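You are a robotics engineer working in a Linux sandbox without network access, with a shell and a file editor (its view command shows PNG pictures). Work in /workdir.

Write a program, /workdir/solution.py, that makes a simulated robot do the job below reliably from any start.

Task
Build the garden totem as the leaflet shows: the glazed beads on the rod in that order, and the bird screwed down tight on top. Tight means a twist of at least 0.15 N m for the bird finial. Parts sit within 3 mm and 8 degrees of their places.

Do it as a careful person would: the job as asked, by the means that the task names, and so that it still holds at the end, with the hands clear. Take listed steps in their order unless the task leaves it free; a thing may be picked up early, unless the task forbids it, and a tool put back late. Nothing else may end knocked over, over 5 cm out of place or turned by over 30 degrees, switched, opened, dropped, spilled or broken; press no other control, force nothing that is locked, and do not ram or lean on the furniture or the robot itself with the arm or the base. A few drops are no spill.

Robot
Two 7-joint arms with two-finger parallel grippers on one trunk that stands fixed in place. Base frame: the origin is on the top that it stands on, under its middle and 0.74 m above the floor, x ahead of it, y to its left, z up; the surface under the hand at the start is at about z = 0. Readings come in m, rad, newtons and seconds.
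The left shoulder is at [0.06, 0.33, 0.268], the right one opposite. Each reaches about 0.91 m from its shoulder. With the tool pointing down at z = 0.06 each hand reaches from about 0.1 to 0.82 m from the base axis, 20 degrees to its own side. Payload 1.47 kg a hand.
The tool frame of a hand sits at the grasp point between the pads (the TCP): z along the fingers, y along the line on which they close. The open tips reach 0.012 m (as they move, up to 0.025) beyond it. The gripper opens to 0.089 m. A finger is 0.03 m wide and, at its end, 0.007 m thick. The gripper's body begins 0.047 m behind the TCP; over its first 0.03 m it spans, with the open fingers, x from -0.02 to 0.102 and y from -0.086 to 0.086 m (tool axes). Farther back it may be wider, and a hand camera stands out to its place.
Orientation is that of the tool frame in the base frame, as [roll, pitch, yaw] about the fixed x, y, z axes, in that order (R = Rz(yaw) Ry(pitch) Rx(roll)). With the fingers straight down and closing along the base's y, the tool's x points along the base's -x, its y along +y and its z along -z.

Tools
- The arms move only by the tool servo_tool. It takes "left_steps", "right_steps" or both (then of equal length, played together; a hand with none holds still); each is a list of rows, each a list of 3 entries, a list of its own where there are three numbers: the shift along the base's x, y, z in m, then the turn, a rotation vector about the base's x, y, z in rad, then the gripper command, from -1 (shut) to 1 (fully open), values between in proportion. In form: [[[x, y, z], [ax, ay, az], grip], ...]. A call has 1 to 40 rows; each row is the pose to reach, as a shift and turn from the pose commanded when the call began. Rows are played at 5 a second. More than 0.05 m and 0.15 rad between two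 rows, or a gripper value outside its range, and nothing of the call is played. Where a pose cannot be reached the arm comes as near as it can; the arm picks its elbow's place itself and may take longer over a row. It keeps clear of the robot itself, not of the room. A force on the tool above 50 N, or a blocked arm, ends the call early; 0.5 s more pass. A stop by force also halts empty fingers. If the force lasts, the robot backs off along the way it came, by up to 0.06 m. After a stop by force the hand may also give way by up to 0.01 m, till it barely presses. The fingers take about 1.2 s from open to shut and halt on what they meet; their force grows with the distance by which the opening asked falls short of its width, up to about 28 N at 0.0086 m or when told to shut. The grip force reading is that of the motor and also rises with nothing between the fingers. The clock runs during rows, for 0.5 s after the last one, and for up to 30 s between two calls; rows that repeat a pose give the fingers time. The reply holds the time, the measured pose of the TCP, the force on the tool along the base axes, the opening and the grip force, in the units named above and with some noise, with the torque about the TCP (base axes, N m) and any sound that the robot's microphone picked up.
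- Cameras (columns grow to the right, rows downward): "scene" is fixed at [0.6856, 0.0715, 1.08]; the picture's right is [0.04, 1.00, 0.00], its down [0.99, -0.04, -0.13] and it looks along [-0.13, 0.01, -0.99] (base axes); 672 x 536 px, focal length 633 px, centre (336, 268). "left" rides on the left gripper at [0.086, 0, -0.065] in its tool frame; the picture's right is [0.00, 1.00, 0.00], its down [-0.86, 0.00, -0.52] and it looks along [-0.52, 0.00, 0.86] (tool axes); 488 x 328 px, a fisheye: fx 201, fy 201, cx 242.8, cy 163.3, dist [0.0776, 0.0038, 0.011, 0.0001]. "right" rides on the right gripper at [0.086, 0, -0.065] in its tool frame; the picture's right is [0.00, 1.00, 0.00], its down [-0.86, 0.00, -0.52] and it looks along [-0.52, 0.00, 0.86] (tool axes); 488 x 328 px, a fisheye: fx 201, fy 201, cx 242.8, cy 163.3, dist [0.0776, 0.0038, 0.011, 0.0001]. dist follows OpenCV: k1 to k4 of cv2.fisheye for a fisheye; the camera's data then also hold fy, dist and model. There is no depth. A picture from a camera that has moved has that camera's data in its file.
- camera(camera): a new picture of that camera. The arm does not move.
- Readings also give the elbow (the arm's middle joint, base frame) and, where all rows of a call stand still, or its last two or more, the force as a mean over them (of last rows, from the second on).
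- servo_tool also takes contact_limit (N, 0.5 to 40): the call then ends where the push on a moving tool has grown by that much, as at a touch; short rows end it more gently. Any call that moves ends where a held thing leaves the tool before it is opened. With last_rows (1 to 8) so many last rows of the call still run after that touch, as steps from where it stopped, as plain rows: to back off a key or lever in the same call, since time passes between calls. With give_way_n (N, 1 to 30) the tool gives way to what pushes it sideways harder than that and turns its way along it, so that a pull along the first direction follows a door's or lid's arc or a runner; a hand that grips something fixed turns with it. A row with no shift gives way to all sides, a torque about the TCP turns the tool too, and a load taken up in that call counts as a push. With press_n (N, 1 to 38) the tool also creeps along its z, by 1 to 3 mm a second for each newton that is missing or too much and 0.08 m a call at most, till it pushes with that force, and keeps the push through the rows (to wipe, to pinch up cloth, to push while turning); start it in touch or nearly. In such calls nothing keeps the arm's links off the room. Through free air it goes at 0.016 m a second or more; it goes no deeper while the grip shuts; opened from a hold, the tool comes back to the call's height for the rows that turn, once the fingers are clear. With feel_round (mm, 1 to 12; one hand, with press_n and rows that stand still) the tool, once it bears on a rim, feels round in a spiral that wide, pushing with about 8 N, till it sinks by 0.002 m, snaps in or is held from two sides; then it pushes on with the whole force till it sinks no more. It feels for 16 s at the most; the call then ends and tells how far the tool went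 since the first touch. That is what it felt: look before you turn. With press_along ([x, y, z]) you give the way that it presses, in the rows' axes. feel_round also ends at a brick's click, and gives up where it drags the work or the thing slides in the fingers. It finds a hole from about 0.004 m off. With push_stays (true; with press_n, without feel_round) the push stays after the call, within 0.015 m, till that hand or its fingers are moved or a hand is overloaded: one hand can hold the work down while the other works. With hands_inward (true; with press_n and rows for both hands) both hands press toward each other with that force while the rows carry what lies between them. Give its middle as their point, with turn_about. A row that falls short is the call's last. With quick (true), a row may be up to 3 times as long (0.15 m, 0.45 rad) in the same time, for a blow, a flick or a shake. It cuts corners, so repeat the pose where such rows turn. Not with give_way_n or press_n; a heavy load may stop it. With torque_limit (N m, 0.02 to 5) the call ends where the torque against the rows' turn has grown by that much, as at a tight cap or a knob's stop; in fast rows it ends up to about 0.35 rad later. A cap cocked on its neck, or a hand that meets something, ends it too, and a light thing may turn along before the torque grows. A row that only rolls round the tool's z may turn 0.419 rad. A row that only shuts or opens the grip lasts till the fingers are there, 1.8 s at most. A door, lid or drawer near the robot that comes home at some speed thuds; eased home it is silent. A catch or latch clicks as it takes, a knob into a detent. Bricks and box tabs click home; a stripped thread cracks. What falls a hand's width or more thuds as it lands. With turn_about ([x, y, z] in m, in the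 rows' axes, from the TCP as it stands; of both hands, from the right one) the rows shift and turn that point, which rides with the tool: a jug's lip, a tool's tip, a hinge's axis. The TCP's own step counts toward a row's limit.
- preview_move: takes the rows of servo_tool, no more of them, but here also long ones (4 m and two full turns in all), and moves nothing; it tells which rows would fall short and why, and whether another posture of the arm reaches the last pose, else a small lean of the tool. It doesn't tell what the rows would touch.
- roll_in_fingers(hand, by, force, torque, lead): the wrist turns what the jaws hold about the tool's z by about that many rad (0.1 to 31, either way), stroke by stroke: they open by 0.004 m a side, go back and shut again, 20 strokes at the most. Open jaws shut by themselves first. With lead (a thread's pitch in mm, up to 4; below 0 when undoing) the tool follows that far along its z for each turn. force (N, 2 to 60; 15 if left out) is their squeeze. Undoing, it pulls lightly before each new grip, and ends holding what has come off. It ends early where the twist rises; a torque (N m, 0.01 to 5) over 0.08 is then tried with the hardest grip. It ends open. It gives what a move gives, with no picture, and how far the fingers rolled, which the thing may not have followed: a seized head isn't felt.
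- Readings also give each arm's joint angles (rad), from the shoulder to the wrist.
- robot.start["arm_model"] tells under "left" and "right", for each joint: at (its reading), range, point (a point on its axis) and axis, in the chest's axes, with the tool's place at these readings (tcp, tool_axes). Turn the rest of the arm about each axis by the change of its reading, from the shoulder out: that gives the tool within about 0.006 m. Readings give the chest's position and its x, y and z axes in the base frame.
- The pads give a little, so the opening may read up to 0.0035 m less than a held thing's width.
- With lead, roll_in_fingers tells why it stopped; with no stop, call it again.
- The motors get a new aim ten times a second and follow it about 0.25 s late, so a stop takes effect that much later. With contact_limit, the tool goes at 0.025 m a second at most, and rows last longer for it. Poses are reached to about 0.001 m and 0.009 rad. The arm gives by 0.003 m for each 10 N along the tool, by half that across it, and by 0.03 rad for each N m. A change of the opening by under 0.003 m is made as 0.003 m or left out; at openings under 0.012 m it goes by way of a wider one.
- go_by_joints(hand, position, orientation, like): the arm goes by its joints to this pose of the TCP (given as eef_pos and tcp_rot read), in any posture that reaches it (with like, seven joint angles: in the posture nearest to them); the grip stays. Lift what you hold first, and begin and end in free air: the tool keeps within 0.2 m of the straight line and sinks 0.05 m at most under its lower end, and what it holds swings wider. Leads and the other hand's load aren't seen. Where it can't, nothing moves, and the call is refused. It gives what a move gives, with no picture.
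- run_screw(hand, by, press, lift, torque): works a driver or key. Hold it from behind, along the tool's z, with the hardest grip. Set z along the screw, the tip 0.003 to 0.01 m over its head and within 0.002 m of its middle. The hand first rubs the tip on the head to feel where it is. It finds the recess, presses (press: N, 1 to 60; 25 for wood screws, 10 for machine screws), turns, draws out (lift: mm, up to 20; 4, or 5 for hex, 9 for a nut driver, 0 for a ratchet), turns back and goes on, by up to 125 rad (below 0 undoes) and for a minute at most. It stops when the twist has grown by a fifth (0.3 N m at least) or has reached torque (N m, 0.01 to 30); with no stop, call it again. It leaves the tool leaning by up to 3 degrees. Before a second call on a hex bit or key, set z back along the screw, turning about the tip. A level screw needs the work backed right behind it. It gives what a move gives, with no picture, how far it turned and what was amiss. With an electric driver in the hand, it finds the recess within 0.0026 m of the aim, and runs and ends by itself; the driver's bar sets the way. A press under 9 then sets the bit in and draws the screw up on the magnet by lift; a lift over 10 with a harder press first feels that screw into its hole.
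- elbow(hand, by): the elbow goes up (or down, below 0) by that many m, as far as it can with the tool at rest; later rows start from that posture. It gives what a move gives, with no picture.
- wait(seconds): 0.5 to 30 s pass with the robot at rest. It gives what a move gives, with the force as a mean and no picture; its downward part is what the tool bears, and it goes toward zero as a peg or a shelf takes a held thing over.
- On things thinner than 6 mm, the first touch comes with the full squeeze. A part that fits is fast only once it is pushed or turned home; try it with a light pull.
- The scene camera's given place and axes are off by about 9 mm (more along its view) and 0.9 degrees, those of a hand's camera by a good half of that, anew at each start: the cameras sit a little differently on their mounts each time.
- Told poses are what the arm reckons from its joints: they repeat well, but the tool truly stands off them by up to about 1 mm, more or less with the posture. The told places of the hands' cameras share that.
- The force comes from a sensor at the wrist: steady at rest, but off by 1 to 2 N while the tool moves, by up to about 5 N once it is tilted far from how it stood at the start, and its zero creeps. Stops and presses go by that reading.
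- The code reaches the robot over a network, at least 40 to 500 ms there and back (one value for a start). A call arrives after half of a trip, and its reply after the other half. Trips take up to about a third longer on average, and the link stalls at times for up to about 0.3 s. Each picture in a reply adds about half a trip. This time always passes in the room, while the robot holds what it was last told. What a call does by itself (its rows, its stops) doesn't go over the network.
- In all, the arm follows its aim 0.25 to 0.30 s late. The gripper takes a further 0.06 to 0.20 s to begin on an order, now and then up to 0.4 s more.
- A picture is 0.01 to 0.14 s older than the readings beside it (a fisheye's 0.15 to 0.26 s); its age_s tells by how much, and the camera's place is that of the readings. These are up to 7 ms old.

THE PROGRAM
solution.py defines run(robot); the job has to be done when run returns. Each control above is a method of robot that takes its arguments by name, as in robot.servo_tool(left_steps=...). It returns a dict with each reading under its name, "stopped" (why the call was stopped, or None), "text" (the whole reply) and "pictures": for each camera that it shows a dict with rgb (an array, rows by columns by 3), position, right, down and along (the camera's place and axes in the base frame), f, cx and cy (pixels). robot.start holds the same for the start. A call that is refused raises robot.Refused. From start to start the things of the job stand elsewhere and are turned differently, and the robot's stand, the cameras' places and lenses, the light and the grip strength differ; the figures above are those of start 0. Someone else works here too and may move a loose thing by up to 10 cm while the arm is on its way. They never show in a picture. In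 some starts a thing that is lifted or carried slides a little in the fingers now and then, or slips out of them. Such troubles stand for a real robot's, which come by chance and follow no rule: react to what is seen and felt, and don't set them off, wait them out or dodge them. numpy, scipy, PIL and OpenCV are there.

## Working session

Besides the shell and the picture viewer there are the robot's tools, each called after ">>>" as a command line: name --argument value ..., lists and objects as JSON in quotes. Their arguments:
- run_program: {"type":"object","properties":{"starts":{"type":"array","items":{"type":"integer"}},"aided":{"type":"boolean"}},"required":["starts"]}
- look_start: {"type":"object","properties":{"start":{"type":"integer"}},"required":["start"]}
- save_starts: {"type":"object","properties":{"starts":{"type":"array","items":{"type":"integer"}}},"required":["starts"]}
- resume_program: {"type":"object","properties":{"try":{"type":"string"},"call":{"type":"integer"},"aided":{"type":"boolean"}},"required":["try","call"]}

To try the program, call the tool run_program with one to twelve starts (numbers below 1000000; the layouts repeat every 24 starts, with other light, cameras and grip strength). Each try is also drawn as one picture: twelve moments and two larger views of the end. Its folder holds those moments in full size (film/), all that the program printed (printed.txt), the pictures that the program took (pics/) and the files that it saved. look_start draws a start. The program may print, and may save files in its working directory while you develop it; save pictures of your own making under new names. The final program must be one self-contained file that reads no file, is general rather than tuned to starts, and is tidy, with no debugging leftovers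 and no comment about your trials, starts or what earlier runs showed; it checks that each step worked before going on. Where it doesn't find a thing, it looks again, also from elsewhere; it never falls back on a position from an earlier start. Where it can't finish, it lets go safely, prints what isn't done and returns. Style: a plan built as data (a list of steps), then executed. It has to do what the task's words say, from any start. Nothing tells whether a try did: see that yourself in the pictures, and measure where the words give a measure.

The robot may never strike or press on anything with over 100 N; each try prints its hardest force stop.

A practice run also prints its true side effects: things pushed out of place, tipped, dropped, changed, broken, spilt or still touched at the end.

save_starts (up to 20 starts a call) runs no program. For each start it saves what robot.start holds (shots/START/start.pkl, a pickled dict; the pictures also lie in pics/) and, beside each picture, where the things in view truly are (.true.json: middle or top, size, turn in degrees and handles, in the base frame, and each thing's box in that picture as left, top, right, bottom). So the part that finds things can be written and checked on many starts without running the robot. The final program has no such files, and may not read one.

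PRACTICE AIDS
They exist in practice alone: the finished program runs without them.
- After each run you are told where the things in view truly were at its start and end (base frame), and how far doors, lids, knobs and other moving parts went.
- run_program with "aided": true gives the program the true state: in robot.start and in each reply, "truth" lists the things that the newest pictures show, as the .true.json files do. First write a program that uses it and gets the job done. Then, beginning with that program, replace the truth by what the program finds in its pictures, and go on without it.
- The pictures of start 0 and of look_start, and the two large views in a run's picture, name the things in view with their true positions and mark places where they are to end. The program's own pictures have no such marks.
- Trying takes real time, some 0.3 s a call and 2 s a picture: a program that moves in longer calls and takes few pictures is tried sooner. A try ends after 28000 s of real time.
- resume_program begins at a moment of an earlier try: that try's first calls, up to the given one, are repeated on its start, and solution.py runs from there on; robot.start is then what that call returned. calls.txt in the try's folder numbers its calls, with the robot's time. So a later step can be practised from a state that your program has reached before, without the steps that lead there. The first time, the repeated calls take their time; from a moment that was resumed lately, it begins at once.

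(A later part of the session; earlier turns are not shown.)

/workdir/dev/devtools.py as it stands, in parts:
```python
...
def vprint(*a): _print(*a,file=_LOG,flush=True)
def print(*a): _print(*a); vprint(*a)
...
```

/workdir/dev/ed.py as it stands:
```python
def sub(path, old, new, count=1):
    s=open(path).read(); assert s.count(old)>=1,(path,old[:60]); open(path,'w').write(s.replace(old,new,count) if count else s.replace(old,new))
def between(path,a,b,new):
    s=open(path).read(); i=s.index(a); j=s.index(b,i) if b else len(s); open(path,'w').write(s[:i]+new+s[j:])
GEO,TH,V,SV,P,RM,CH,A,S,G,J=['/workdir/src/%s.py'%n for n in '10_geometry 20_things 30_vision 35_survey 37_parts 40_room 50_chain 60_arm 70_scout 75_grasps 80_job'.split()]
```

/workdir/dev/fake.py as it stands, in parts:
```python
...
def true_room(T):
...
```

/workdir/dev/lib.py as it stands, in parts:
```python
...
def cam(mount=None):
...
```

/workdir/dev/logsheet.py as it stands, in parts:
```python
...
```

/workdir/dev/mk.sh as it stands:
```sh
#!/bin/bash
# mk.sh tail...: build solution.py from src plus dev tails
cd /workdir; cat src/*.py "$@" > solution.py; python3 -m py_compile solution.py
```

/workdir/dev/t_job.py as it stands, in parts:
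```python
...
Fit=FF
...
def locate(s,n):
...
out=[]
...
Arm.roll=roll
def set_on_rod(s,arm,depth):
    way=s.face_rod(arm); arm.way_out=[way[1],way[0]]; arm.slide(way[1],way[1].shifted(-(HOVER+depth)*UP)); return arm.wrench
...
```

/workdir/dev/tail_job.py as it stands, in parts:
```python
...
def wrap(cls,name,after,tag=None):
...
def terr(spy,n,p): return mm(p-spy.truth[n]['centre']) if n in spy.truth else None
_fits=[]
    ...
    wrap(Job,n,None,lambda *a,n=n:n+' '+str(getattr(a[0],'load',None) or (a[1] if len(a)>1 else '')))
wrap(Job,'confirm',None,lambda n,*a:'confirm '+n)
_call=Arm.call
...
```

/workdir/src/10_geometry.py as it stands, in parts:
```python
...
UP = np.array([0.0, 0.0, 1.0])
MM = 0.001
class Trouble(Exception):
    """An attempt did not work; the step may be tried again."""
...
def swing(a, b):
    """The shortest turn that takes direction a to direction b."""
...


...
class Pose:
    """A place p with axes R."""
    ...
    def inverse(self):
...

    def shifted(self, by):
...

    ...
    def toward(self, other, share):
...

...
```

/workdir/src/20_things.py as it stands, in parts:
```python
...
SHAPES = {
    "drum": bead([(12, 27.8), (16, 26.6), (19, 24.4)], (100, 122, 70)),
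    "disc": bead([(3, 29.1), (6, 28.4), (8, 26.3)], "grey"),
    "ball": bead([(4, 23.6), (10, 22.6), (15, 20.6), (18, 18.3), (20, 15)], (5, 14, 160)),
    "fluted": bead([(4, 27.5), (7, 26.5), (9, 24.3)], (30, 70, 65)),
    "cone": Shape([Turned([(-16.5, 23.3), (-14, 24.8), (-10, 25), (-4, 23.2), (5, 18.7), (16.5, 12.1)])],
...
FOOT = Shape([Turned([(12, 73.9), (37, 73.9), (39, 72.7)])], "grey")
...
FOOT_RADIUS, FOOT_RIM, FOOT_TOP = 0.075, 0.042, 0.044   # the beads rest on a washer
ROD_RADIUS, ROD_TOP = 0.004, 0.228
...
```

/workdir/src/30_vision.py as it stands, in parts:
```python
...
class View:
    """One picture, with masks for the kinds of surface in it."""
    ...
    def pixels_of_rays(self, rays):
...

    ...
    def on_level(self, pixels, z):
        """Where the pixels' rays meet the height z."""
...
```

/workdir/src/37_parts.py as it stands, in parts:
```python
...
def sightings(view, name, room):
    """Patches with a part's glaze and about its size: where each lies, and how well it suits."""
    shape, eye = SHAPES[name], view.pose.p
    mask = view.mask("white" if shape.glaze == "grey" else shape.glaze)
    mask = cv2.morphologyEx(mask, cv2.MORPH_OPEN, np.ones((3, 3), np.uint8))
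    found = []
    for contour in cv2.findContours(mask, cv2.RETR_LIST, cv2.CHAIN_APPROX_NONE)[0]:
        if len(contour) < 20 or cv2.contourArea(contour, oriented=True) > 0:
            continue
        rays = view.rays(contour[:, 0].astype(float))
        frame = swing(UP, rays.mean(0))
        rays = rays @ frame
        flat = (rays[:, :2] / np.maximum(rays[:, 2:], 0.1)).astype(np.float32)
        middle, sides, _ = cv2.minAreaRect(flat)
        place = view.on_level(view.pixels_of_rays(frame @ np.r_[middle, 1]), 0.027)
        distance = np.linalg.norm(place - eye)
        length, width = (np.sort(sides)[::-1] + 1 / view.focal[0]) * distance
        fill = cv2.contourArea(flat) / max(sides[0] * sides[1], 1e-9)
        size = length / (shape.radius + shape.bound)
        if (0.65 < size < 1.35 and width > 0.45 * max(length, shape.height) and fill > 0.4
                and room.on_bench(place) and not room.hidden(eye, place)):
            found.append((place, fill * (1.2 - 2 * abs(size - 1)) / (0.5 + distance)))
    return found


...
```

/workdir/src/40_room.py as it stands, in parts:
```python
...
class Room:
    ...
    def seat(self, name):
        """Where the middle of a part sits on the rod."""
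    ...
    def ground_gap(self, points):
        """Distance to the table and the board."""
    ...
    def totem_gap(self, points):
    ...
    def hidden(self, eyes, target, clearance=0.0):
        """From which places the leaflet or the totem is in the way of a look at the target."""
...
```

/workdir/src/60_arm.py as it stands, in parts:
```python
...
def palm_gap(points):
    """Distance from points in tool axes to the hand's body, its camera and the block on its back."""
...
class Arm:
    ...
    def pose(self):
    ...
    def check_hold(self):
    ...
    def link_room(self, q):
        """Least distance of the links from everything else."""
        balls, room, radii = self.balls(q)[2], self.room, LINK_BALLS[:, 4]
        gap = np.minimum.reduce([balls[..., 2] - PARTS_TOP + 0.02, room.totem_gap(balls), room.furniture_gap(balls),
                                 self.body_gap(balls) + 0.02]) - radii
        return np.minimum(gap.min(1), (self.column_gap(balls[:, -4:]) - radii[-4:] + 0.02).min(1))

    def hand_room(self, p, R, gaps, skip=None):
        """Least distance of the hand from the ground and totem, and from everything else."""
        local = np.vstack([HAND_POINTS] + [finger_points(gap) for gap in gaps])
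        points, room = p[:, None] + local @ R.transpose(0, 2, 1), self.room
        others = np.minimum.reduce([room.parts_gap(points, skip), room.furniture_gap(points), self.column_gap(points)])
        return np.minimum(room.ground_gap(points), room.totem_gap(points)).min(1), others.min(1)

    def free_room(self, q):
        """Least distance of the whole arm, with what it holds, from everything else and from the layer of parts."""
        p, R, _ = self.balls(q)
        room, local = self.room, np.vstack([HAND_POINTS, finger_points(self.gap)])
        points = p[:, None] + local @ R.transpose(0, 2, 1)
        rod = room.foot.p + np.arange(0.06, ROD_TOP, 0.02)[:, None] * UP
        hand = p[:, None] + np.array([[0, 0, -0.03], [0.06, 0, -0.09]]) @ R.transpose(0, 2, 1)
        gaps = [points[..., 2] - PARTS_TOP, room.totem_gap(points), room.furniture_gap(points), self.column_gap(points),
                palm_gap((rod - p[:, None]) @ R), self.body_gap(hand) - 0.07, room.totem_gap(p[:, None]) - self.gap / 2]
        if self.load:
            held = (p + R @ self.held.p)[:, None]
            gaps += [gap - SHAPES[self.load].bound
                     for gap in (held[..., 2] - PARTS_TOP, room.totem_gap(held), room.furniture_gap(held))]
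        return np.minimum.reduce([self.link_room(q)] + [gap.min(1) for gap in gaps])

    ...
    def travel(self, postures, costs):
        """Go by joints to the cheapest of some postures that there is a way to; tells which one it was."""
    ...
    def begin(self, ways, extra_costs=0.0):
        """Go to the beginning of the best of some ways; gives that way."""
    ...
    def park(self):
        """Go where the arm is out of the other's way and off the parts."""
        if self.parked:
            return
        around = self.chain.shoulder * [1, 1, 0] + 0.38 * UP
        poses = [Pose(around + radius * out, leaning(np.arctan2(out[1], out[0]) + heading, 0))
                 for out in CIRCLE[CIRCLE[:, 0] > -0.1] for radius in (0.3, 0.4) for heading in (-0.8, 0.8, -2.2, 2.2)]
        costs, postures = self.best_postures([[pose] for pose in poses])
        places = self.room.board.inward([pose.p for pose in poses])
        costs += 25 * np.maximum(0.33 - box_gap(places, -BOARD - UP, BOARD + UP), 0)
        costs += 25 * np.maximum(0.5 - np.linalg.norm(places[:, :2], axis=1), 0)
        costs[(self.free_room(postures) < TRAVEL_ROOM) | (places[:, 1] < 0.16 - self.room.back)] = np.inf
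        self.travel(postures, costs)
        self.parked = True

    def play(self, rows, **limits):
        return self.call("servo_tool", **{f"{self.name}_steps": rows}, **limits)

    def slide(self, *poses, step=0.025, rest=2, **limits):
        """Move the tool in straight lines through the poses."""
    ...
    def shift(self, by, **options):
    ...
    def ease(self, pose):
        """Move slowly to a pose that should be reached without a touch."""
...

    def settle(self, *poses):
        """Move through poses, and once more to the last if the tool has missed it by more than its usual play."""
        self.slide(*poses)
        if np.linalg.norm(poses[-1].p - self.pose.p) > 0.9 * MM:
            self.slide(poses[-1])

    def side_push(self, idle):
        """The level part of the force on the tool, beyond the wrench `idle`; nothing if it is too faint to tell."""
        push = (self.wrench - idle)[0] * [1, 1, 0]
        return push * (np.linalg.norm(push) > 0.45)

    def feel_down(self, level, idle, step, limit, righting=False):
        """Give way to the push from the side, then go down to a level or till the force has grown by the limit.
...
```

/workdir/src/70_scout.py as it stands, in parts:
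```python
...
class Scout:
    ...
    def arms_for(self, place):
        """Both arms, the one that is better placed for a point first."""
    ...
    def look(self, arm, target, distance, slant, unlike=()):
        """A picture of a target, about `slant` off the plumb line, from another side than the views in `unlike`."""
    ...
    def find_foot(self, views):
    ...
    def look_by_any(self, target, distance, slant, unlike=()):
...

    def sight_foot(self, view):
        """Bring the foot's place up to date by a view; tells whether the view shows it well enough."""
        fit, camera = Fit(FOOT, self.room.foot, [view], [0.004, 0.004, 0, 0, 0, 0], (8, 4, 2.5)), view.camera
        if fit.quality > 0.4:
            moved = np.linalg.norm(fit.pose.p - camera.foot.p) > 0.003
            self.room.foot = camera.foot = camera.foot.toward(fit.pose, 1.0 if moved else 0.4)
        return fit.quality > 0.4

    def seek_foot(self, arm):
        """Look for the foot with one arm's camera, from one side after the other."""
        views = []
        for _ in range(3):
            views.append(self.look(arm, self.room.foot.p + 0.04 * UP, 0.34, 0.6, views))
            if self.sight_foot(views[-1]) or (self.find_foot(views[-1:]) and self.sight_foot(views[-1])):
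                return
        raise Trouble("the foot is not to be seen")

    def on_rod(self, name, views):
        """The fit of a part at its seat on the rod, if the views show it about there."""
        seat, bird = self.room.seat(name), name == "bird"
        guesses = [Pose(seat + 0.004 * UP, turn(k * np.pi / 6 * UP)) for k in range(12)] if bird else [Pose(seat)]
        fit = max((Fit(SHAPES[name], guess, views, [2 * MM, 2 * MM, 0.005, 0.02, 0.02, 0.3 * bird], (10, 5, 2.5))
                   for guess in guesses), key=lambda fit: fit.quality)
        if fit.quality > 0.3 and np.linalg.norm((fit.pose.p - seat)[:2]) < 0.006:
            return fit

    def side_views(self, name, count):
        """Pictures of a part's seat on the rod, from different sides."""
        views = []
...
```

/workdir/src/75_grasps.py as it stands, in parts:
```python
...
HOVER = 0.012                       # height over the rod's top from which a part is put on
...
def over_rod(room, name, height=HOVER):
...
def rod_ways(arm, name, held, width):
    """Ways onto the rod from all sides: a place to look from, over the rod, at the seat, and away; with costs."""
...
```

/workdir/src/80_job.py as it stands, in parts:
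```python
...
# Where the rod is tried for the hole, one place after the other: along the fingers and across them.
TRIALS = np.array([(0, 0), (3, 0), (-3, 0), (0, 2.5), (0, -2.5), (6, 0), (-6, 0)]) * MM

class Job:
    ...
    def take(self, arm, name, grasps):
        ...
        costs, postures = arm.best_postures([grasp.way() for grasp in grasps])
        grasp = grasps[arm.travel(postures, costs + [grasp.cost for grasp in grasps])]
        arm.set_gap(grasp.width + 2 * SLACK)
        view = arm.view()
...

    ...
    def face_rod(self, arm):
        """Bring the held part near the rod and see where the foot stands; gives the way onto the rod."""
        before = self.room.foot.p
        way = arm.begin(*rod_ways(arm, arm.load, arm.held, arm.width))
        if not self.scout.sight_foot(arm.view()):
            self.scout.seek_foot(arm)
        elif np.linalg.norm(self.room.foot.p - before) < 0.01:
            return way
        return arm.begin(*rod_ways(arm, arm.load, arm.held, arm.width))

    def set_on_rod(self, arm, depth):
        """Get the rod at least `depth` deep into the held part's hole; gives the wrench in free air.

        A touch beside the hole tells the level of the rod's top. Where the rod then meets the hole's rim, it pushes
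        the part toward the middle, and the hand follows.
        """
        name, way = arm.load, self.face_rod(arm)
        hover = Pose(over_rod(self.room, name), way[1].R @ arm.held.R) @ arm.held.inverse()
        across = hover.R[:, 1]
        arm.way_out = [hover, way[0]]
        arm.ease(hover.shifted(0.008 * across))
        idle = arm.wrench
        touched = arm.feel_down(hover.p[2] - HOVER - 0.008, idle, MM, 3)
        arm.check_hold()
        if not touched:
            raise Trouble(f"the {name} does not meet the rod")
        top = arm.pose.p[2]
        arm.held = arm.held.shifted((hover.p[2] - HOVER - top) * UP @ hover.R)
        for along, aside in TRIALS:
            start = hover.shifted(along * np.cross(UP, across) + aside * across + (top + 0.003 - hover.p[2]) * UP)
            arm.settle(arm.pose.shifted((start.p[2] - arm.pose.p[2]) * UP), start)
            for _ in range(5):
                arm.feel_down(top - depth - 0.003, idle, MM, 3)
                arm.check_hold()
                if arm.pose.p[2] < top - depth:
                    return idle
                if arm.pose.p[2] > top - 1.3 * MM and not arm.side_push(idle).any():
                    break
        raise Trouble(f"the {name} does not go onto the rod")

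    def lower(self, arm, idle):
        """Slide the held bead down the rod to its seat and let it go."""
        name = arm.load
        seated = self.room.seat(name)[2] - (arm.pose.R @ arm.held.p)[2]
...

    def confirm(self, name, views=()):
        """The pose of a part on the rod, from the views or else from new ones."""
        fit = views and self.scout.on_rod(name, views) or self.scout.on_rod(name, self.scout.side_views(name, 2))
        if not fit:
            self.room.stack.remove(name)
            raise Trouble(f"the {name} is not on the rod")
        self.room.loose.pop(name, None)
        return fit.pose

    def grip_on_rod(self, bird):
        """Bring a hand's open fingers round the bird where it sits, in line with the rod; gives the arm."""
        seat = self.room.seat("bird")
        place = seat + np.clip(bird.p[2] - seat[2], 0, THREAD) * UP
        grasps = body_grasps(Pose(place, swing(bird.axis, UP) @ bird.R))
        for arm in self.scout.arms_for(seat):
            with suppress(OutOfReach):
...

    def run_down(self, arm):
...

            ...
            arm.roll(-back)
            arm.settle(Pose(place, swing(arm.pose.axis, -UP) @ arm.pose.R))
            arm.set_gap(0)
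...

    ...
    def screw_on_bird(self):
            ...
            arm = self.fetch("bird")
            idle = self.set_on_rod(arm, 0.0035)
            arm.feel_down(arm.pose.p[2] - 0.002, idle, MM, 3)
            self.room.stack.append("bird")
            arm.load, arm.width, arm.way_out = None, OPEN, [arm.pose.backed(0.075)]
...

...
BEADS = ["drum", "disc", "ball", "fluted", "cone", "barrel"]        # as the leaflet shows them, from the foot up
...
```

```bash
cd /workdir && python3 - <<'EOF'
exec(open('dev/ed.py').read())
between(S,"    def sight_foot(self, view):","    def on_rod(",'''    def sight_foot(self, view):
        """Tells whether a view shows the foot about where it is believed to stand, and refines that place."""
        fit, camera = Fit(FOOT, view.camera.foot, [view], [0.004, 0.004, 0, 0, 0, 0]), view.camera
        seen = fit.quality > 0.4 and np.linalg.norm(fit.pose.p - camera.foot.p) < 0.005
        if seen:
            self.room.foot = camera.foot = camera.foot.toward(fit.pose, 0.35)
        return seen

    def seek_foot(self, arm):
        """Find the foot anew with one arm's camera, from three sides."""
        room, views = self.room, []
        for _ in range(3):
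            views.append(self.look(arm, room.foot.p + 0.04 * UP, 0.36, 0.5, views))
            if len(views) == 1 and not self.sight_foot(views[0]):
                self.find_foot(views)
        self.find_foot(views)
        fit = Fit(FOOT, room.foot, views, [0.004, 0.004, 0, 0, 0, 0], (12, 8, 4, 2.5))
        if fit.quality < 0.3:
            raise Trouble("the foot is not to be seen")
        room.foot = arm.camera.foot = fit.pose

''')
between(S,"    def side_views(",None,'''    def see_on_rod(self, name):
        """Look at a part's seat on the rod from one side after the other; gives its fit once two views show it."""
        views = []
        for _ in range(4):
            view = self.look_by_any(self.room.seat(name), 0.22, 1.1, views)
            if view is None:
                raise Trouble("there is no way to look at the totem")
            views.append(view)
            fit = len(views) > 1 and self.on_rod(name, views[-2:])
            if fit:
                return fit
''')
between(J,"        before = self.room.foot.p\n","    def set_on_rod",'''        way = arm.begin(*rod_ways(arm, arm.load, arm.held, arm.width))
        if self.scout.sight_foot(arm.view()):
            return way
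        self.scout.seek_foot(arm)
        return arm.begin(*rod_ways(arm, arm.load, arm.held, arm.width))

''')
between(J,"    def confirm(","    def grip_on_rod",'''    def confirm(self, name, views=()):
        """The pose of a part on the rod. It counts as being there till it has been seen somewhere else."""
        scout = self.scout
        fit = views and scout.on_rod(name, views) or scout.see_on_rod(name)
        if not fit:
            scout.seek_foot(scout.arms_for(self.room.foot.p)[0])
            fit = scout.see_on_rod(name)
        if not fit:
            scout.locate(name)
            self.room.stack.remove(name)
            raise Trouble(f"the {name} is not on the rod")
        self.room.loose.pop(name, None)
        return fit.pose

''')
between(J,"    def set_on_rod(","    def lower(",'''    def set_on_rod(self, arm, depth):
        """Get the rod at least `depth` deep into the held part's hole; gives the wrench in free air.

        Touches on both sides of the hole tell the level of the rod's top. Where the rod then meets the hole's rim,
        it pushes the part toward the middle, and the hand follows.
        """
        name, way = arm.load, self.face_rod(arm)
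        hover = Pose(over_rod(self.room, name), way[1].R @ arm.held.R) @ arm.held.inverse()
        across, expected, touches = hover.R[:, 1], hover.p[2] - HOVER, []
        arm.way_out = [hover, way[0]]
        arm.ease(hover)
        idle = arm.wrench
        for aside in (0.008, -0.008):
            arm.step_over(hover.shifted(aside * across), max(touches, default=expected + 0.005) + 0.005)
            if arm.feel_down(expected - 0.008, idle, MM, 3):
                touches.append(arm.pose.p[2])
            arm.check_hold()
        if not touches:
            raise Trouble(f"the {name} does not meet the rod")
        top = max(touches)
        arm.held = arm.held.shifted((expected - top) * UP @ hover.R)
        for along, aside in TRIALS:
            arm.step_over(hover.shifted(along * np.cross(UP, across) + aside * across), top + 0.003)
            for _ in range(5):
                arm.feel_down(top - depth - 0.003, idle, MM, 3)
                arm.check_hold()
                if arm.pose.p[2] < top - depth:
                    return idle
                if arm.pose.p[2] > top - 1.5 * MM and not arm.side_push(idle).any():
                    break
        raise Trouble(f"the {name} does not go onto the rod")

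''')
sub(J,"(6, 0), (-6, 0)]) * MM","(6, 0), (-6, 0),\n                   (3, 3), (-3, -3), (3, -3), (-3, 3)]) * MM")
sub(J,'''            idle = self.set_on_rod(arm, 0.0035)
            arm.feel_down(arm.pose.p[2] - 0.002, idle, MM, 3)
''','''            idle = self.set_on_rod(arm, 0.0032)
            for _ in range(2):
                arm.feel_down(arm.pose.p[2] - 0.003, idle, MM, 6)
''')
between(A,"    def settle(","    def side_push",'''    def step_over(self, pose, level):
        """Go straight up or down to a level, then over to a pose's place; twice if the tool misses it."""
        goal = pose.shifted((level - pose.p[2]) * UP)
        self.slide(self.pose.shifted((level - self.pose.p[2]) * UP), goal)
        if np.linalg.norm(goal.p - self.pose.p) > 0.9 * MM:
            self.slide(goal)

''')
sub(J,"arm.settle(Pose(place, swing(arm.pose.axis, -UP) @ arm.pose.R))","arm.step_over(Pose(place, swing(arm.pose.axis, -UP) @ arm.pose.R), place[2])")
sub(J,'''        grasp = grasps[arm.travel(postures, costs + [grasp.cost for grasp in grasps])]
''','''        costs[arm.free_room(postures) < 0.005] = np.inf
        grasp = grasps[arm.travel(postures, costs + [grasp.cost for grasp in grasps])]
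''')
sub(P,'''        place = view.on_level(view.pixels_of_rays(frame @ np.r_[middle, 1]), 0.027)
''','''        pixel = view.pixels_of_rays(frame @ np.r_[middle, 1])
        place = view.on_level(pixel, 0.027)
        if room.hidden(eye, place):
            place = view.on_level(pixel, FOOT_RIM + 0.015)
''')
sub(A,'''        return np.minimum(room.ground_gap(points), room.totem_gap(points)).min(1), others.min(1)
''','''        below = np.minimum(room.ground_gap(points), room.totem_gap(points)).min(1)
        return np.minimum(below, self.rod_room(p, R)), others.min(1)
''')
sub(A,'''    def hand_room(''','''    def rod_room(self, p, R):
        """Least distance of the hand's body from the rod."""
        rod = self.room.foot.p + np.linspace(0.06, ROD_TOP, 9)[:, None] * UP
        return palm_gap((rod - p[:, None]) @ R).min(1) - ROD_RADIUS

    def hand_room(''')
sub(A,'''        rod = room.foot.p + np.arange(0.06, ROD_TOP, 0.02)[:, None] * UP
''','')
sub(A,"palm_gap((rod - p[:, None]) @ R), self.body_gap","self.body_gap")
sub(A,"[self.link_room(q)] + [gap","[self.link_room(q), self.rod_room(p, R)] + [gap")
EOF
cat dev/t_job.py dev/fake.py; grep -n "def find_foot" -A6 src/70_scout.py
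```

```text
# planner test: the whole job on the kinematic fake, vision replaced by the truth
exec(open('/workdir/dev/lib.py').read()); exec(open('/workdir/dev/fake.py').read())
class V:
    def __init__(s,a): s.pose=a.pose@Pose(EYE)
    def __bool__(s): return True
Arm.view=lambda a:V(a)
def true_pose(n,t,room,sign=1):
    p=np.array(t['centre']); tilt=np.radians(t['tilt']); Z=turn([0,0,np.radians(t['yaw'])])
    if t['tilt']>60: return Pose(p,Z@turn([sign*tilt,0,0]))
    l=room.board.inward(p); k=np.argmax(np.abs(l[:2])-BOARD[:2]); out=room.board.R[:,k]*np.sign(l[k])
    return Pose(p,turn(unit(np.cross(UP,out))*tilt))
class FF:
    def __init__(s,shape,pose,*a,**k): s.pose=pose; s.quality=s.worst=1
Fit=FF
Scout.note_parts=lambda s,v:None
Scout.sight_foot=lambda s,v:True
def locate(s,n):
    vs=[]
    for k in range(2):
        v=s.look_by_any(s.room.loose[n].p,.19,.85,vs)
        if v is None: raise Trouble('no look')
        vs.append(v)
    return s.room.loose[n]
Scout.locate=locate
Scout.on_rod=lambda s,n,v:FF(0,Pose(s.room.seat(n),turn([0,0,rng.uniform(0,6)])))
def survey(s):
    for a in s.arms:
        if a.pose.p[2]<.3: a.shift((.3-a.pose.p[2])*UP)
    for a in sorted(s.arms,key=lambda a:np.linalg.norm(a.pose.p-s.room.foot.p)): a.park()
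    s.room.leaflet_doubt=.01
Job.survey=survey
out=[]
_close=Job.close_on
def close_on(s,arm,name,g):
    ground,others=arm.hand_room(g.tool.p[None],g.tool.R[None],[g.width,g.width+2*SLACK],name)
    f=g.family; out.append('%s:%s%s c%.1f g%.0f o%.0f'%(name[:4],arm.name[0],('%d'%round(np.degrees(f[1])) if name!='bird' and not isinstance(f[0],str) else str(f)[:22] if isinstance(f,tuple) and isinstance(f[0],str) else ''),g.cost,ground[0]*1e3,min(others[0]*1e3,99)))
    _close(s,arm,name,g)
Job.close_on=close_on
_set=Arm.set_gap
def set_gap(a,g):
    _set(a,g)
    if g==0: a.robot.rd[a.name+'_finger_gap']=a.readings[a.name+'_finger_gap']=a.robot.hold[a.name]=a.width if a.width<OPEN else BODY_WIDTH
    else: a.robot.hold.pop(a.name,None)
Arm.set_gap=set_gap
_st=Fake.servo_tool
def st(s,**k):
    r=_st(s,**k); h='left' if 'left_steps' in k else 'right'
    if h in s.hold: r[h+'_finger_gap']=s.rd[h+'_finger_gap']=s.hold[h]
    if 'torque_limit' in k or (k.get('contact_limit')==4): r['stopped']='x'
    return r
Fake.servo_tool=st
def roll(a,angle,sink=0,**k):
    q=a.q; q[6]+=a.chain.wrist_sense*angle; a.robot.setq(a.name,q); a.readings.update(a.robot.rd); a.robot.rd[a.name+'_ft_torque']=[0,0,1]; return bool(k)
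Arm.roll=roll
def set_on_rod(s,arm,depth):
    way=s.face_rod(arm); arm.way_out=[way[1],way[0]]; arm.slide(way[1],way[1].shifted(-(HOVER+depth)*UP)); return arm.wrench
Job.set_on_rod=set_on_rod
_pd=Job.put_down
def pd(s,a): n=a.load; _pd(s,a); P=s.room.loose[n]; P.p[2]+=.006; out.append('DOWN tilt%d'%np.degrees(P.tilt))
Job.put_down=pd
ATTEMPTS=2
def one(s,sign=1,mess=None,only=None):
    global rng
    rng=np.random.default_rng(s); S,T=shot(s); r=Fake(S); r.hold={}; job=Job(r); room=job.room; room.__dict__.update(true_room(T).__dict__)
    for n in room.loose: room.loose[n]=true_pose(n,T[n],room,sign)
    if mess: mess(room)
    out.clear(); t=time.time()
    for k,step in enumerate(build_plan(job)):
        if only and 0<k<7 and step[2] not in only: room.stack.append(step[2]); del room.loose[step[2]]; continue
        if only and k==7 and 'bird' not in only: break
        if not carry_out(job,*step): out.append('FAILED '+step[0]); break
    print(s,sign,' | '.join(out),'legs',r.legs,'t %.0f'%(time.time()-t),flush=True)
if __name__=='__main__':
    for s in eval(sys.argv[1]): one(s,int(sys.argv[2]) if len(sys.argv)>2 else 1)
# a kinematic stand-in for the robot: checks planning without the simulator
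class Fake:
    class Refused(Exception): pass
    def __init__(s,S):
        s.start=S; s.rd={k:v for k,v in S.items() if k not in('pictures',)}; s.n=0; s.ch={h:Chain(S['arm_model'][h],np.array(S['chest position'])) for h in('left','right')}; s.legs=0
    def setq(s,h,q):
        p,R,_,_=s.ch[h].forward(np.array(q)[None]); s.rd[h+'_joint angles']=list(q); s.rd[h+'_eef_pos']=p[0]; s.rd[h+'_tcp_rot']=roll_pitch_yaw(R[0])
    def go_by_joints(s,hand,position,orientation,like):
        s.setq(hand,like); s.legs+=1; return dict(s.rd,stopped=None)
    def servo_tool(s,**k):
        h='left' if 'left_steps' in k else 'right'; q=np.array(s.rd[h+'_joint angles'])[None]; p,R,_,_=s.ch[h].forward(q)
        assert len(k[h+'_steps'])<=40
        for d,r,g in k[h+'_steps']: q,ok=s.ch[h].follow(q,p+d,turn(r)@R,6)
        s.setq(h,q[0]); s.rd[h+'_finger_gap']=(g+1)/2*OPEN; return dict(s.rd,stopped=None)
def true_room(T):
    room=Room(); B=flat_pose(*T['board']['centre'][:2],np.radians(T['board']['yaw']))
    room.board=B@flat_pose(0,0,np.pi*(B.inward([0,0,0])[1]>0)); room.foot=Pose(T['foot']['centre'][:2]+[0])
    room.leaflet=flat_pose(*T['leaflet']['centre'][:2],np.radians(T['leaflet']['yaw']+180)) if 'leaflet' in T else flat_pose(.16,.055,-np.pi/2)
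    for n in SHAPES:
        if n in T: room.loose[n]=Pose(T[n]['centre'])
    room.back=max(.645,*(.085-room.board.inward([.06,y,0])[1] for y in(.33,-.33)))
    return room
def fake_arms(S,room):
    r=Fake(S); rd=dict(r.rd); A=[Arm(r,h,room,rd) for h in('left','right')]; A[0].other,A[1].other=A[1],A[0]; return r,A
56:    def find_foot(self, views):
57-        foot, seen = find_rim("foot", views, self.room.board, (0.25, 0.12, 0), 0.02, 0.012)
58-        if seen > 0.4:
59-            self.room.foot = Pose(foot.p)
60-        return seen > 0.4
61-
62-    def note_parts(self, views):
```

```bash
cd /workdir && python3 - <<'EOF'
exec(open('dev/ed.py').read())
sub(S,'''            if len(views) == 1 and not self.sight_foot(views[0]):
                self.find_foot(views)
        self.find_foot(views)
''','''            self.find_foot(views)
''')
sub(P,'''        place = view.on_level(pixel, 0.027)
        if room.hidden(eye, place):
            place = view.on_level(pixel, FOOT_RIM + 0.015)
''','''        place, higher = view.on_level(pixel, 0.027), view.on_level(pixel, FOOT_RIM + 0.015)
        if room.hidden(eye, place) and np.linalg.norm((higher - room.foot.p)[:2]) < FOOT_RADIUS:
            place = higher
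''')
s=open('dev/tail_job.py').read()
s=s.replace("wrap(Job,'confirm'","def a_seek(s,spy,a,r,pre):\n    if not pre: vprint('## seek q %.2f'%_fits[-1].quality,terr(spy,'foot',s.room.foot.p+.12*UP))\nwrap(Scout,'seek_foot',a_seek,lambda a:'seek')\nwrap(Job,'confirm'")
open('dev/tail_job.py','w').write(s)
EOF
cat > dev/t_onfoot.py <<'EOF'
import sys; exec(open('dev/lib.py').read()); exec(open('dev/fake.py').read())
ORDER=BEADS+['bird']
for f in sorted(glob.glob('runs/025*/log.pkl')):
    log,T,calls,S=pickle.load(open(f,'rb')); room=true_room(log[5][4]); out=[]
    for i,(tag,c,p,rd,T) in enumerate(log[:60]):
        v=View(p,cam()); room.stack=[n for n in ORDER if n in T and np.hypot(*(T[n]['centre']-room.foot.p)[:2])<.005 and T[n]['centre'][2]<.25]
        for n in SHAPES:
            if n in room.stack: continue
            for pl,sc in sightings(v,n,room):
                if pl[2]>.04 and np.linalg.norm(pl-T[n]['centre'])>.05 and n not in tag: out.append((i,n,tag,round(sc,1)))
    print(f,out,flush=True)
EOF
OMP_NUM_THREADS=1 python3 dev/t_onfoot.py 2>&1 | cut -c1-400 & OMP_NUM_THREADS=1 python3 dev/t_job.py "range(0,24,2)" | cut -c1-250; wait
```

```text
0 1 drum:l40 c1.1 g4 o30 | disc:r40 c3.5 g1 o99 | ball:l-75 c2.4 g7 o10 | flut:l33 c2.6 g2 o58 | cone:l-45 c4.0 g1 o99 | barr:r0 c0.6 g4 o79 | bird:l c0.2 g4 o91 | bird:r c0.0 g120 o99 legs 57 t 17
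runs/025_start122/log.pkl [(7, 'disc', 'cal', np.float64(0.4)), (10, 'disc', 'cal', np.float64(0.5)), (14, 'disc', 'locate drum', np.float64(1.5))]
runs/025_start124/log.pkl [(1, 'disc', '', np.float64(0.6)), (1, 'disc', '', np.float64(0.6)), (4, 'disc', 'cal', np.float64(0.6)), (4, 'disc', 'cal', np.float64(0.4)), (5, 'disc', 'cal', np.float64(0.7)), (8, 'disc', 'cal', np.float64(0.6)), (11, 'disc', 'cal', np.float64(0.7)), (14, 'disc', 'locate drum', np.float64(0.9)), (14, 'disc', 'locate drum', np.float64(0.6)), (40, 'barrel', 'locate cone
runs/025_start126/log.pkl [(2, 'disc', '', np.float64(0.8)), (3, 'disc', 'cal', np.float64(0.4)), (4, 'disc', 'cal', np.float64(0.9)), (5, 'disc', 'cal', np.float64(0.3)), (6, 'disc', 'cal', np.float64(0.6)), (10, 'disc', 'cal', np.float64(0.6)), (14, 'disc', 'locate drum', np.float64(0.4))]
runs/025_start129/log.pkl [(3, 'disc', 'cal', np.float64(0.3)), (6, 'disc', 'cal', np.float64(0.7)), (10, 'disc', 'cal', np.float64(0.6)), (12, 'disc', 'cal', np.float64(1.1))]
runs/025_start131/log.pkl [(0, 'disc', '', np.float64(0.2)), (1, 'disc', '', np.float64(0.7)), (2, 'disc', '', np.float64(0.4)), (3, 'disc', 'cal', np.float64(0.2)), (4, 'disc', 'cal', np.float64(0.4)), (8, 'disc', 'cal', np.float64(0.4)), (9, 'disc', 'cal', np.float64(0.5)), (9, 'disc', 'cal', np.float64(0.9)), (11, 'disc', 'cal', np.float64(0.8))]
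runs/025_start132/log.pkl [(1, 'disc', '', np.float64(0.5)), (6, 'disc', 'cal', np.float64(0.4)), (11, 'disc', 'cal', np.float64(0.5)), (12, 'disc', 'cal', np.float64(0.7)), (13, 'disc', 'cal', np.float64(0.4))]
runs/025_start135/log.pkl [(4, 'disc', 'cal', np.float64(0.6)), (11, 'disc', 'cal', np.float64(0.8)), (12, 'disc', 'cal', np.float64(1.2))]
runs/025_start137/log.pkl [(1, 'disc', '', np.float64(0.9)), (8, 'disc', 'cal', np.float64(0.7)), (12, 'disc', 'cal', np.float64(0.9)), (17, 'disc', 'set_on_rod drum', np.float64(1.0))]
runs/025_start138/log.pkl [(2, 'disc', '', np.float64(0.8)), (8, 'disc', 'cal', np.float64(0.5)), (12, 'disc', 'cal', np.float64(0.9)), (16, 'disc', 'take drum', np.float64(1.1))]
runs/025_start139/log.pkl [(5, 'disc', 'cal', np.float64(0.8)), (6, 'disc', 'cal', np.float64(0.4)), (14, 'disc', 'locate drum', np.float64(1.0))]
runs/025_start141/log.pkl [(0, 'disc', '', np.float64(0.3)), (3, 'disc', 'cal', np.float64(0.3)), (4, 'disc', 'cal', np.float64(0.5)), (18, 'disc', '', np.float64(0.7))]
runs/025_start142/log.pkl [(8, 'disc', 'cal', np.float64(0.4)), (12, 'disc', 'cal', np.float64(0.7)), (13, 'disc', 'cal', np.float64(0.9)), (15, 'disc', 'locate drum', np.float64(0.7))]Traceback (most recent call last):
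  File "/workdir/dev/t_job.py", line 74, in <module>
    for s in eval(sys.argv[1]): one(s,int(sys.argv[2]) if len(sys.argv)>2 else 1)
                                ~~~^^^^^^^^^^^^^^^^^^^^^^^^^^^^^^^^^^^^^^^^^^^^^^
  File "/workdir/dev/t_job.py", line 64, in one
    rng=np.random.default_rng(s); S,T=shot(s); r=Fake(S); r.hold={}; job=Job(r); room=job.room; room.__dict__.update(true_room(T).__dict__)
                                      ~~~~^^^
  File "<string>", line 17, in shot
FileNotFoundError: [Errno 2] No such file or directory: '/workdir/shots/2/start.pkl'
```

```bash
cd /workdir && python3 - <<'EOF'
exec(open('dev/ed.py').read())
sub(P,"and np.linalg.norm((higher - room.foot.p)[:2]) < FOOT_RADIUS:","and 0.03 < np.linalg.norm((higher - room.foot.p)[:2]) < FOOT_RADIUS:")
sub('dev/t_onfoot.py',"round(sc,1)","float(round(sc,1)),int(np.linalg.norm((pl-room.foot.p)[:2])*1e3)")
EOF
OMP_NUM_THREADS=1 python3 dev/t_onfoot.py 2>&1 | cut -c1-300 & OMP_NUM_THREADS=1 python3 dev/t_job.py "[26,4,6,8,13,14,20,23]" | cut -c1-250; wait
```

```text
runs/025_start122/log.pkl [(7, 'disc', 'cal', 0.4, 56), (10, 'disc', 'cal', 0.5, 74), (14, 'disc', 'locate drum', 1.5, 56)]
runs/025_start124/log.pkl [(1, 'disc', '', 0.6, 46), (1, 'disc', '', 0.6, 52), (4, 'disc', 'cal', 0.6, 37), (4, 'disc', 'cal', 0.4, 57), (5, 'disc', 'cal', 0.7, 69), (8, 'disc', 'cal', 0.6, 55), (11, 'disc', 'cal', 0.7, 52), (14, 'disc', 'locate drum', 0.6, 64), (40, 'barrel', 'locate cone', 0.7, 47
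runs/025_start126/log.pkl [(2, 'disc', '', 0.8, 54), (3, 'disc', 'cal', 0.4, 63), (4, 'disc', 'cal', 0.9, 43), (5, 'disc', 'cal', 0.3, 60), (6, 'disc', 'cal', 0.6, 53), (10, 'disc', 'cal', 0.6, 59), (14, 'disc', 'locate drum', 0.4, 40)]
runs/025_start129/log.pkl [(3, 'disc', 'cal', 0.3, 51), (6, 'disc', 'cal', 0.7, 40), (10, 'disc', 'cal', 0.6, 40), (12, 'disc', 'cal', 1.1, 64)]
runs/025_start131/log.pkl [(0, 'disc', '', 0.2, 65), (1, 'disc', '', 0.7, 36), (2, 'disc', '', 0.4, 59), (3, 'disc', 'cal', 0.2, 64), (4, 'disc', 'cal', 0.4, 58), (8, 'disc', 'cal', 0.4, 39), (9, 'disc', 'cal', 0.5, 31), (9, 'disc', 'cal', 0.9, 43), (11, 'disc', 'cal', 0.8, 51)]
runs/025_start132/log.pkl [(1, 'disc', '', 0.5, 71), (6, 'disc', 'cal', 0.4, 69), (11, 'disc', 'cal', 0.5, 64), (12, 'disc', 'cal', 0.7, 72), (13, 'disc', 'cal', 0.4, 38)]
runs/025_start135/log.pkl [(4, 'disc', 'cal', 0.6, 66), (11, 'disc', 'cal', 0.8, 50), (12, 'disc', 'cal', 1.2, 60)]
runs/025_start137/log.pkl [(1, 'disc', '', 0.9, 45), (8, 'disc', 'cal', 0.7, 49), (12, 'disc', 'cal', 0.9, 64), (17, 'disc', 'set_on_rod drum', 1.0, 49)]
runs/025_start138/log.pkl [(2, 'disc', '', 0.8, 54), (8, 'disc', 'cal', 0.5, 53), (12, 'disc', 'cal', 0.9, 66), (16, 'disc', 'take drum', 1.1, 72)]
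runs/025_start139/log.pkl [(5, 'disc', 'cal', 0.8, 51), (6, 'disc', 'cal', 0.4, 54), (14, 'disc', 'locate drum', 1.0, 60)]
runs/025_start141/log.pkl [(0, 'disc', '', 0.3, 45), (3, 'disc', 'cal', 0.3, 44), (4, 'disc', 'cal', 0.5, 67), (18, 'disc', '', 0.7, 70)]
runs/025_start142/log.pkl [(8, 'disc', 'cal', 0.4, 51), (12, 'disc', 'cal', 0.7, 51), (13, 'disc', 'cal', 0.9, 72), (15, 'disc', 'locate drum', 0.7, 72)]
26 1 drum:l40 c1.0 g6 o18 | disc:l40 c2.7 g2 o19 | ball:l40 c1.1 g3 o70 | flut:l33 c2.5 g2 o85 | cone:l33 c3.7 g2 o99 | barr:l-45 c1.4 g4 o99 | bird:r c1.8 g3 o99 | bird:l c0.0 g86 o99 legs 53 t 16
4 1 drum:l40 c0.9 g6 o86 | disc:r40 c1.9 g3 o51 | ball:r40 c3.5 g1 o80 | flut:l33 c2.6 g2 o58 | cone:l33 c3.7 g2 o23 | barr:r0 c0.5 g4 o84 | bird:l c0.0 g6 o87 | bird:r c0.0 g81 o99 legs 55 t 15
6 1 drum:l40 c1.3 g5 o47 | disc:r40 c3.4 g1 o50 | ball:r40 c1.4 g3 o35 | flut:l-45 c2.7 g2 o99 | cone:r-30 c3.6 g2 o99 | barr:r0 c0.6 g4 o99 | bird:l c0.0 g5 o29 | bird:r c0.0 g32 o99 legs 62 t 16
8 1 drum:r40 c3.0 g9 o5 | disc:r40 c3.4 g1 o75 | ball:r40 c1.1 g3 o18 | flut:r33 c2.6 g2 o81 | cone:r33 c3.8 g2 o27 | barr:l33 c1.1 g4 o86 | bird:r('ends', -1, np.float6 c1.9 g2 o49 | DOWN tilt78 | bird:r c1.5 g2 o26 | bird:l c0.0 g163 o99 legs 57 t 
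13 1 drum:l40 c2.6 g3 o28 | disc:l40 c1.2 g5 o20 | ball:l40 c1.1 g3 o33 | flut:l33 c2.5 g2 o50 | cone:r33 c3.7 g2 o85 | barr:l75 c0.6 g5 o29 | bird:l c2.2 g3 o99 | bird:r c0.0 g103 o99 | DOWN tilt0 | bird:l c0.0 g18 o99 legs 67 t 17
14 1 drum:r40 c1.0 g6 o17 | disc:l-45 c3.1 g1 o36 | DOWN tilt0 | disc:r40 c3.3 g2 o28 | ball:r40 c1.1 g3 o17 | flut:r-60 c1.2 g3 o76 | cone:r-30 c2.1 g8 o89 | barr:r15 c1.0 g5 o99 | bird:r c1.9 g3 o99 | DOWN tilt82 | bird:r c0.5 g3 o64 | bird:l c0.0 
20 1 drum:l40 c1.4 g5 o26 | disc:l50 c1.0 g4 o35 | ball:l40 c1.4 g3 o16 | flut:l33 c2.6 g2 o31 | cone:l-30 c2.1 g5 o99 | barr:l0 c0.6 g4 o99 | bird:l c1.7 g3 o34 | bird:r c0.0 g103 o99 | DOWN tilt0 | bird:l c0.0 g18 o99 legs 62 t 25
23 1 drum:l40 c1.2 g6 o24 | disc:r40 c1.3 g3 o72 | ball:r40 c1.4 g3 o28 | flut:l40 c0.7 g4 o16 | cone:r33 c2.3 g5 o99 | barr:l-90 c4.1 g3 o6 | bird:l c1.7 g4 o99 | bird:r c0.0 g105 o91 legs 68 t 16
```

```bash
cd /workdir && python3 - <<'EOF'
exec(open('dev/ed.py').read())
between(P,"        place, higher = view","        distance = np.linalg.norm(place - eye)",'''        place = view.on_level(pixel, 0.027)
        if shape.glaze != "grey" and room.totem_gap(place[None])[0] < 0:
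            place = view.on_level(pixel, FOOT_RIM + 0.015)
''')
EOF
grep -n "room.foot\b" src/37_parts.py | head; OMP_NUM_THREADS=1 python3 dev/t_onfoot.py 2>&1 | cut -c1-200; sed -n 1,40p dev/t_mess.py
```

```text
runs/025_start122/log.pkl []
runs/025_start124/log.pkl []
runs/025_start126/log.pkl []
runs/025_start129/log.pkl []
runs/025_start131/log.pkl []
runs/025_start132/log.pkl []
runs/025_start135/log.pkl []
runs/025_start137/log.pkl []
runs/025_start138/log.pkl []
runs/025_start139/log.pkl []
runs/025_start141/log.pkl []
runs/025_start142/log.pkl []
# planner test with one part moved or tumbled at random
import sys; exec(open('dev/t_job.py').read().split("if __name__")[0])
def trial(seed):
    g=np.random.default_rng(seed); s=int(g.integers(24)); s=26 if s==2 else s
    name=(BEADS+['bird','bird'])[g.integers(8)]; kind=g.choice(['moved','tumbled'])
    if len(sys.argv)>2: name,kind=sys.argv[2:4]
    def mess(room):
        P=room.loose[name]; shape=SHAPES[name]
        while True:
            R=turn([0,0,g.uniform(0,7)])@(P.R if P.tilt>1 else np.eye(3))
            if kind=='tumbled':
                a={'cone':g.choice([2.0,2.0,np.pi]),'disc':0,'fluted':0}.get(name,np.pi/2)
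                R=turn([0,0,g.uniform(0,7)])@(P.R if name=='bird' else turn([a,0,0]))
            p=P.p+np.r_[g.uniform(-.1,.1,2),0]; z=room.support(p,.012)
            if z is None or np.linalg.norm(p-P.p)>.1 or box_gap(room.board.inward(p)[:2],*BENCH)>-.02: continue
            Q=Pose([*p[:2],z+shape.depth(R)],R); pts=Q.outward(shape.points)
            if min(room.parts_gap(pts,name).min(),room.totem_gap(pts).min(),room.leaflet_gap(pts).min(),room.ground_gap(pts).min()+.001)>0: break
        room.loose[name]=Q; print('#',seed,name,kind,'tilt %.0f'%np.degrees(Q.tilt),room.board.inward(Q.p)[:2],end=' :: ')
    one(s,1,mess,[name])
for k in eval(sys.argv[1]): trial(k)
```

```bash
cd /workdir && python3 - <<'EOF'
exec(open('dev/ed.py').read())
sub(A,'''        self.travel(postures, costs)
        self.parked = True
''','''        try:
            self.travel(postures, costs)
        except OutOfReach:
            self.shift(0.06 * UP, contact_limit=8)
            self.travel(postures, costs)
        self.parked = True
''')
EOF
dev/mk.sh dev/devtools.py dev/tail_job.py
```

```text
(no output)
```

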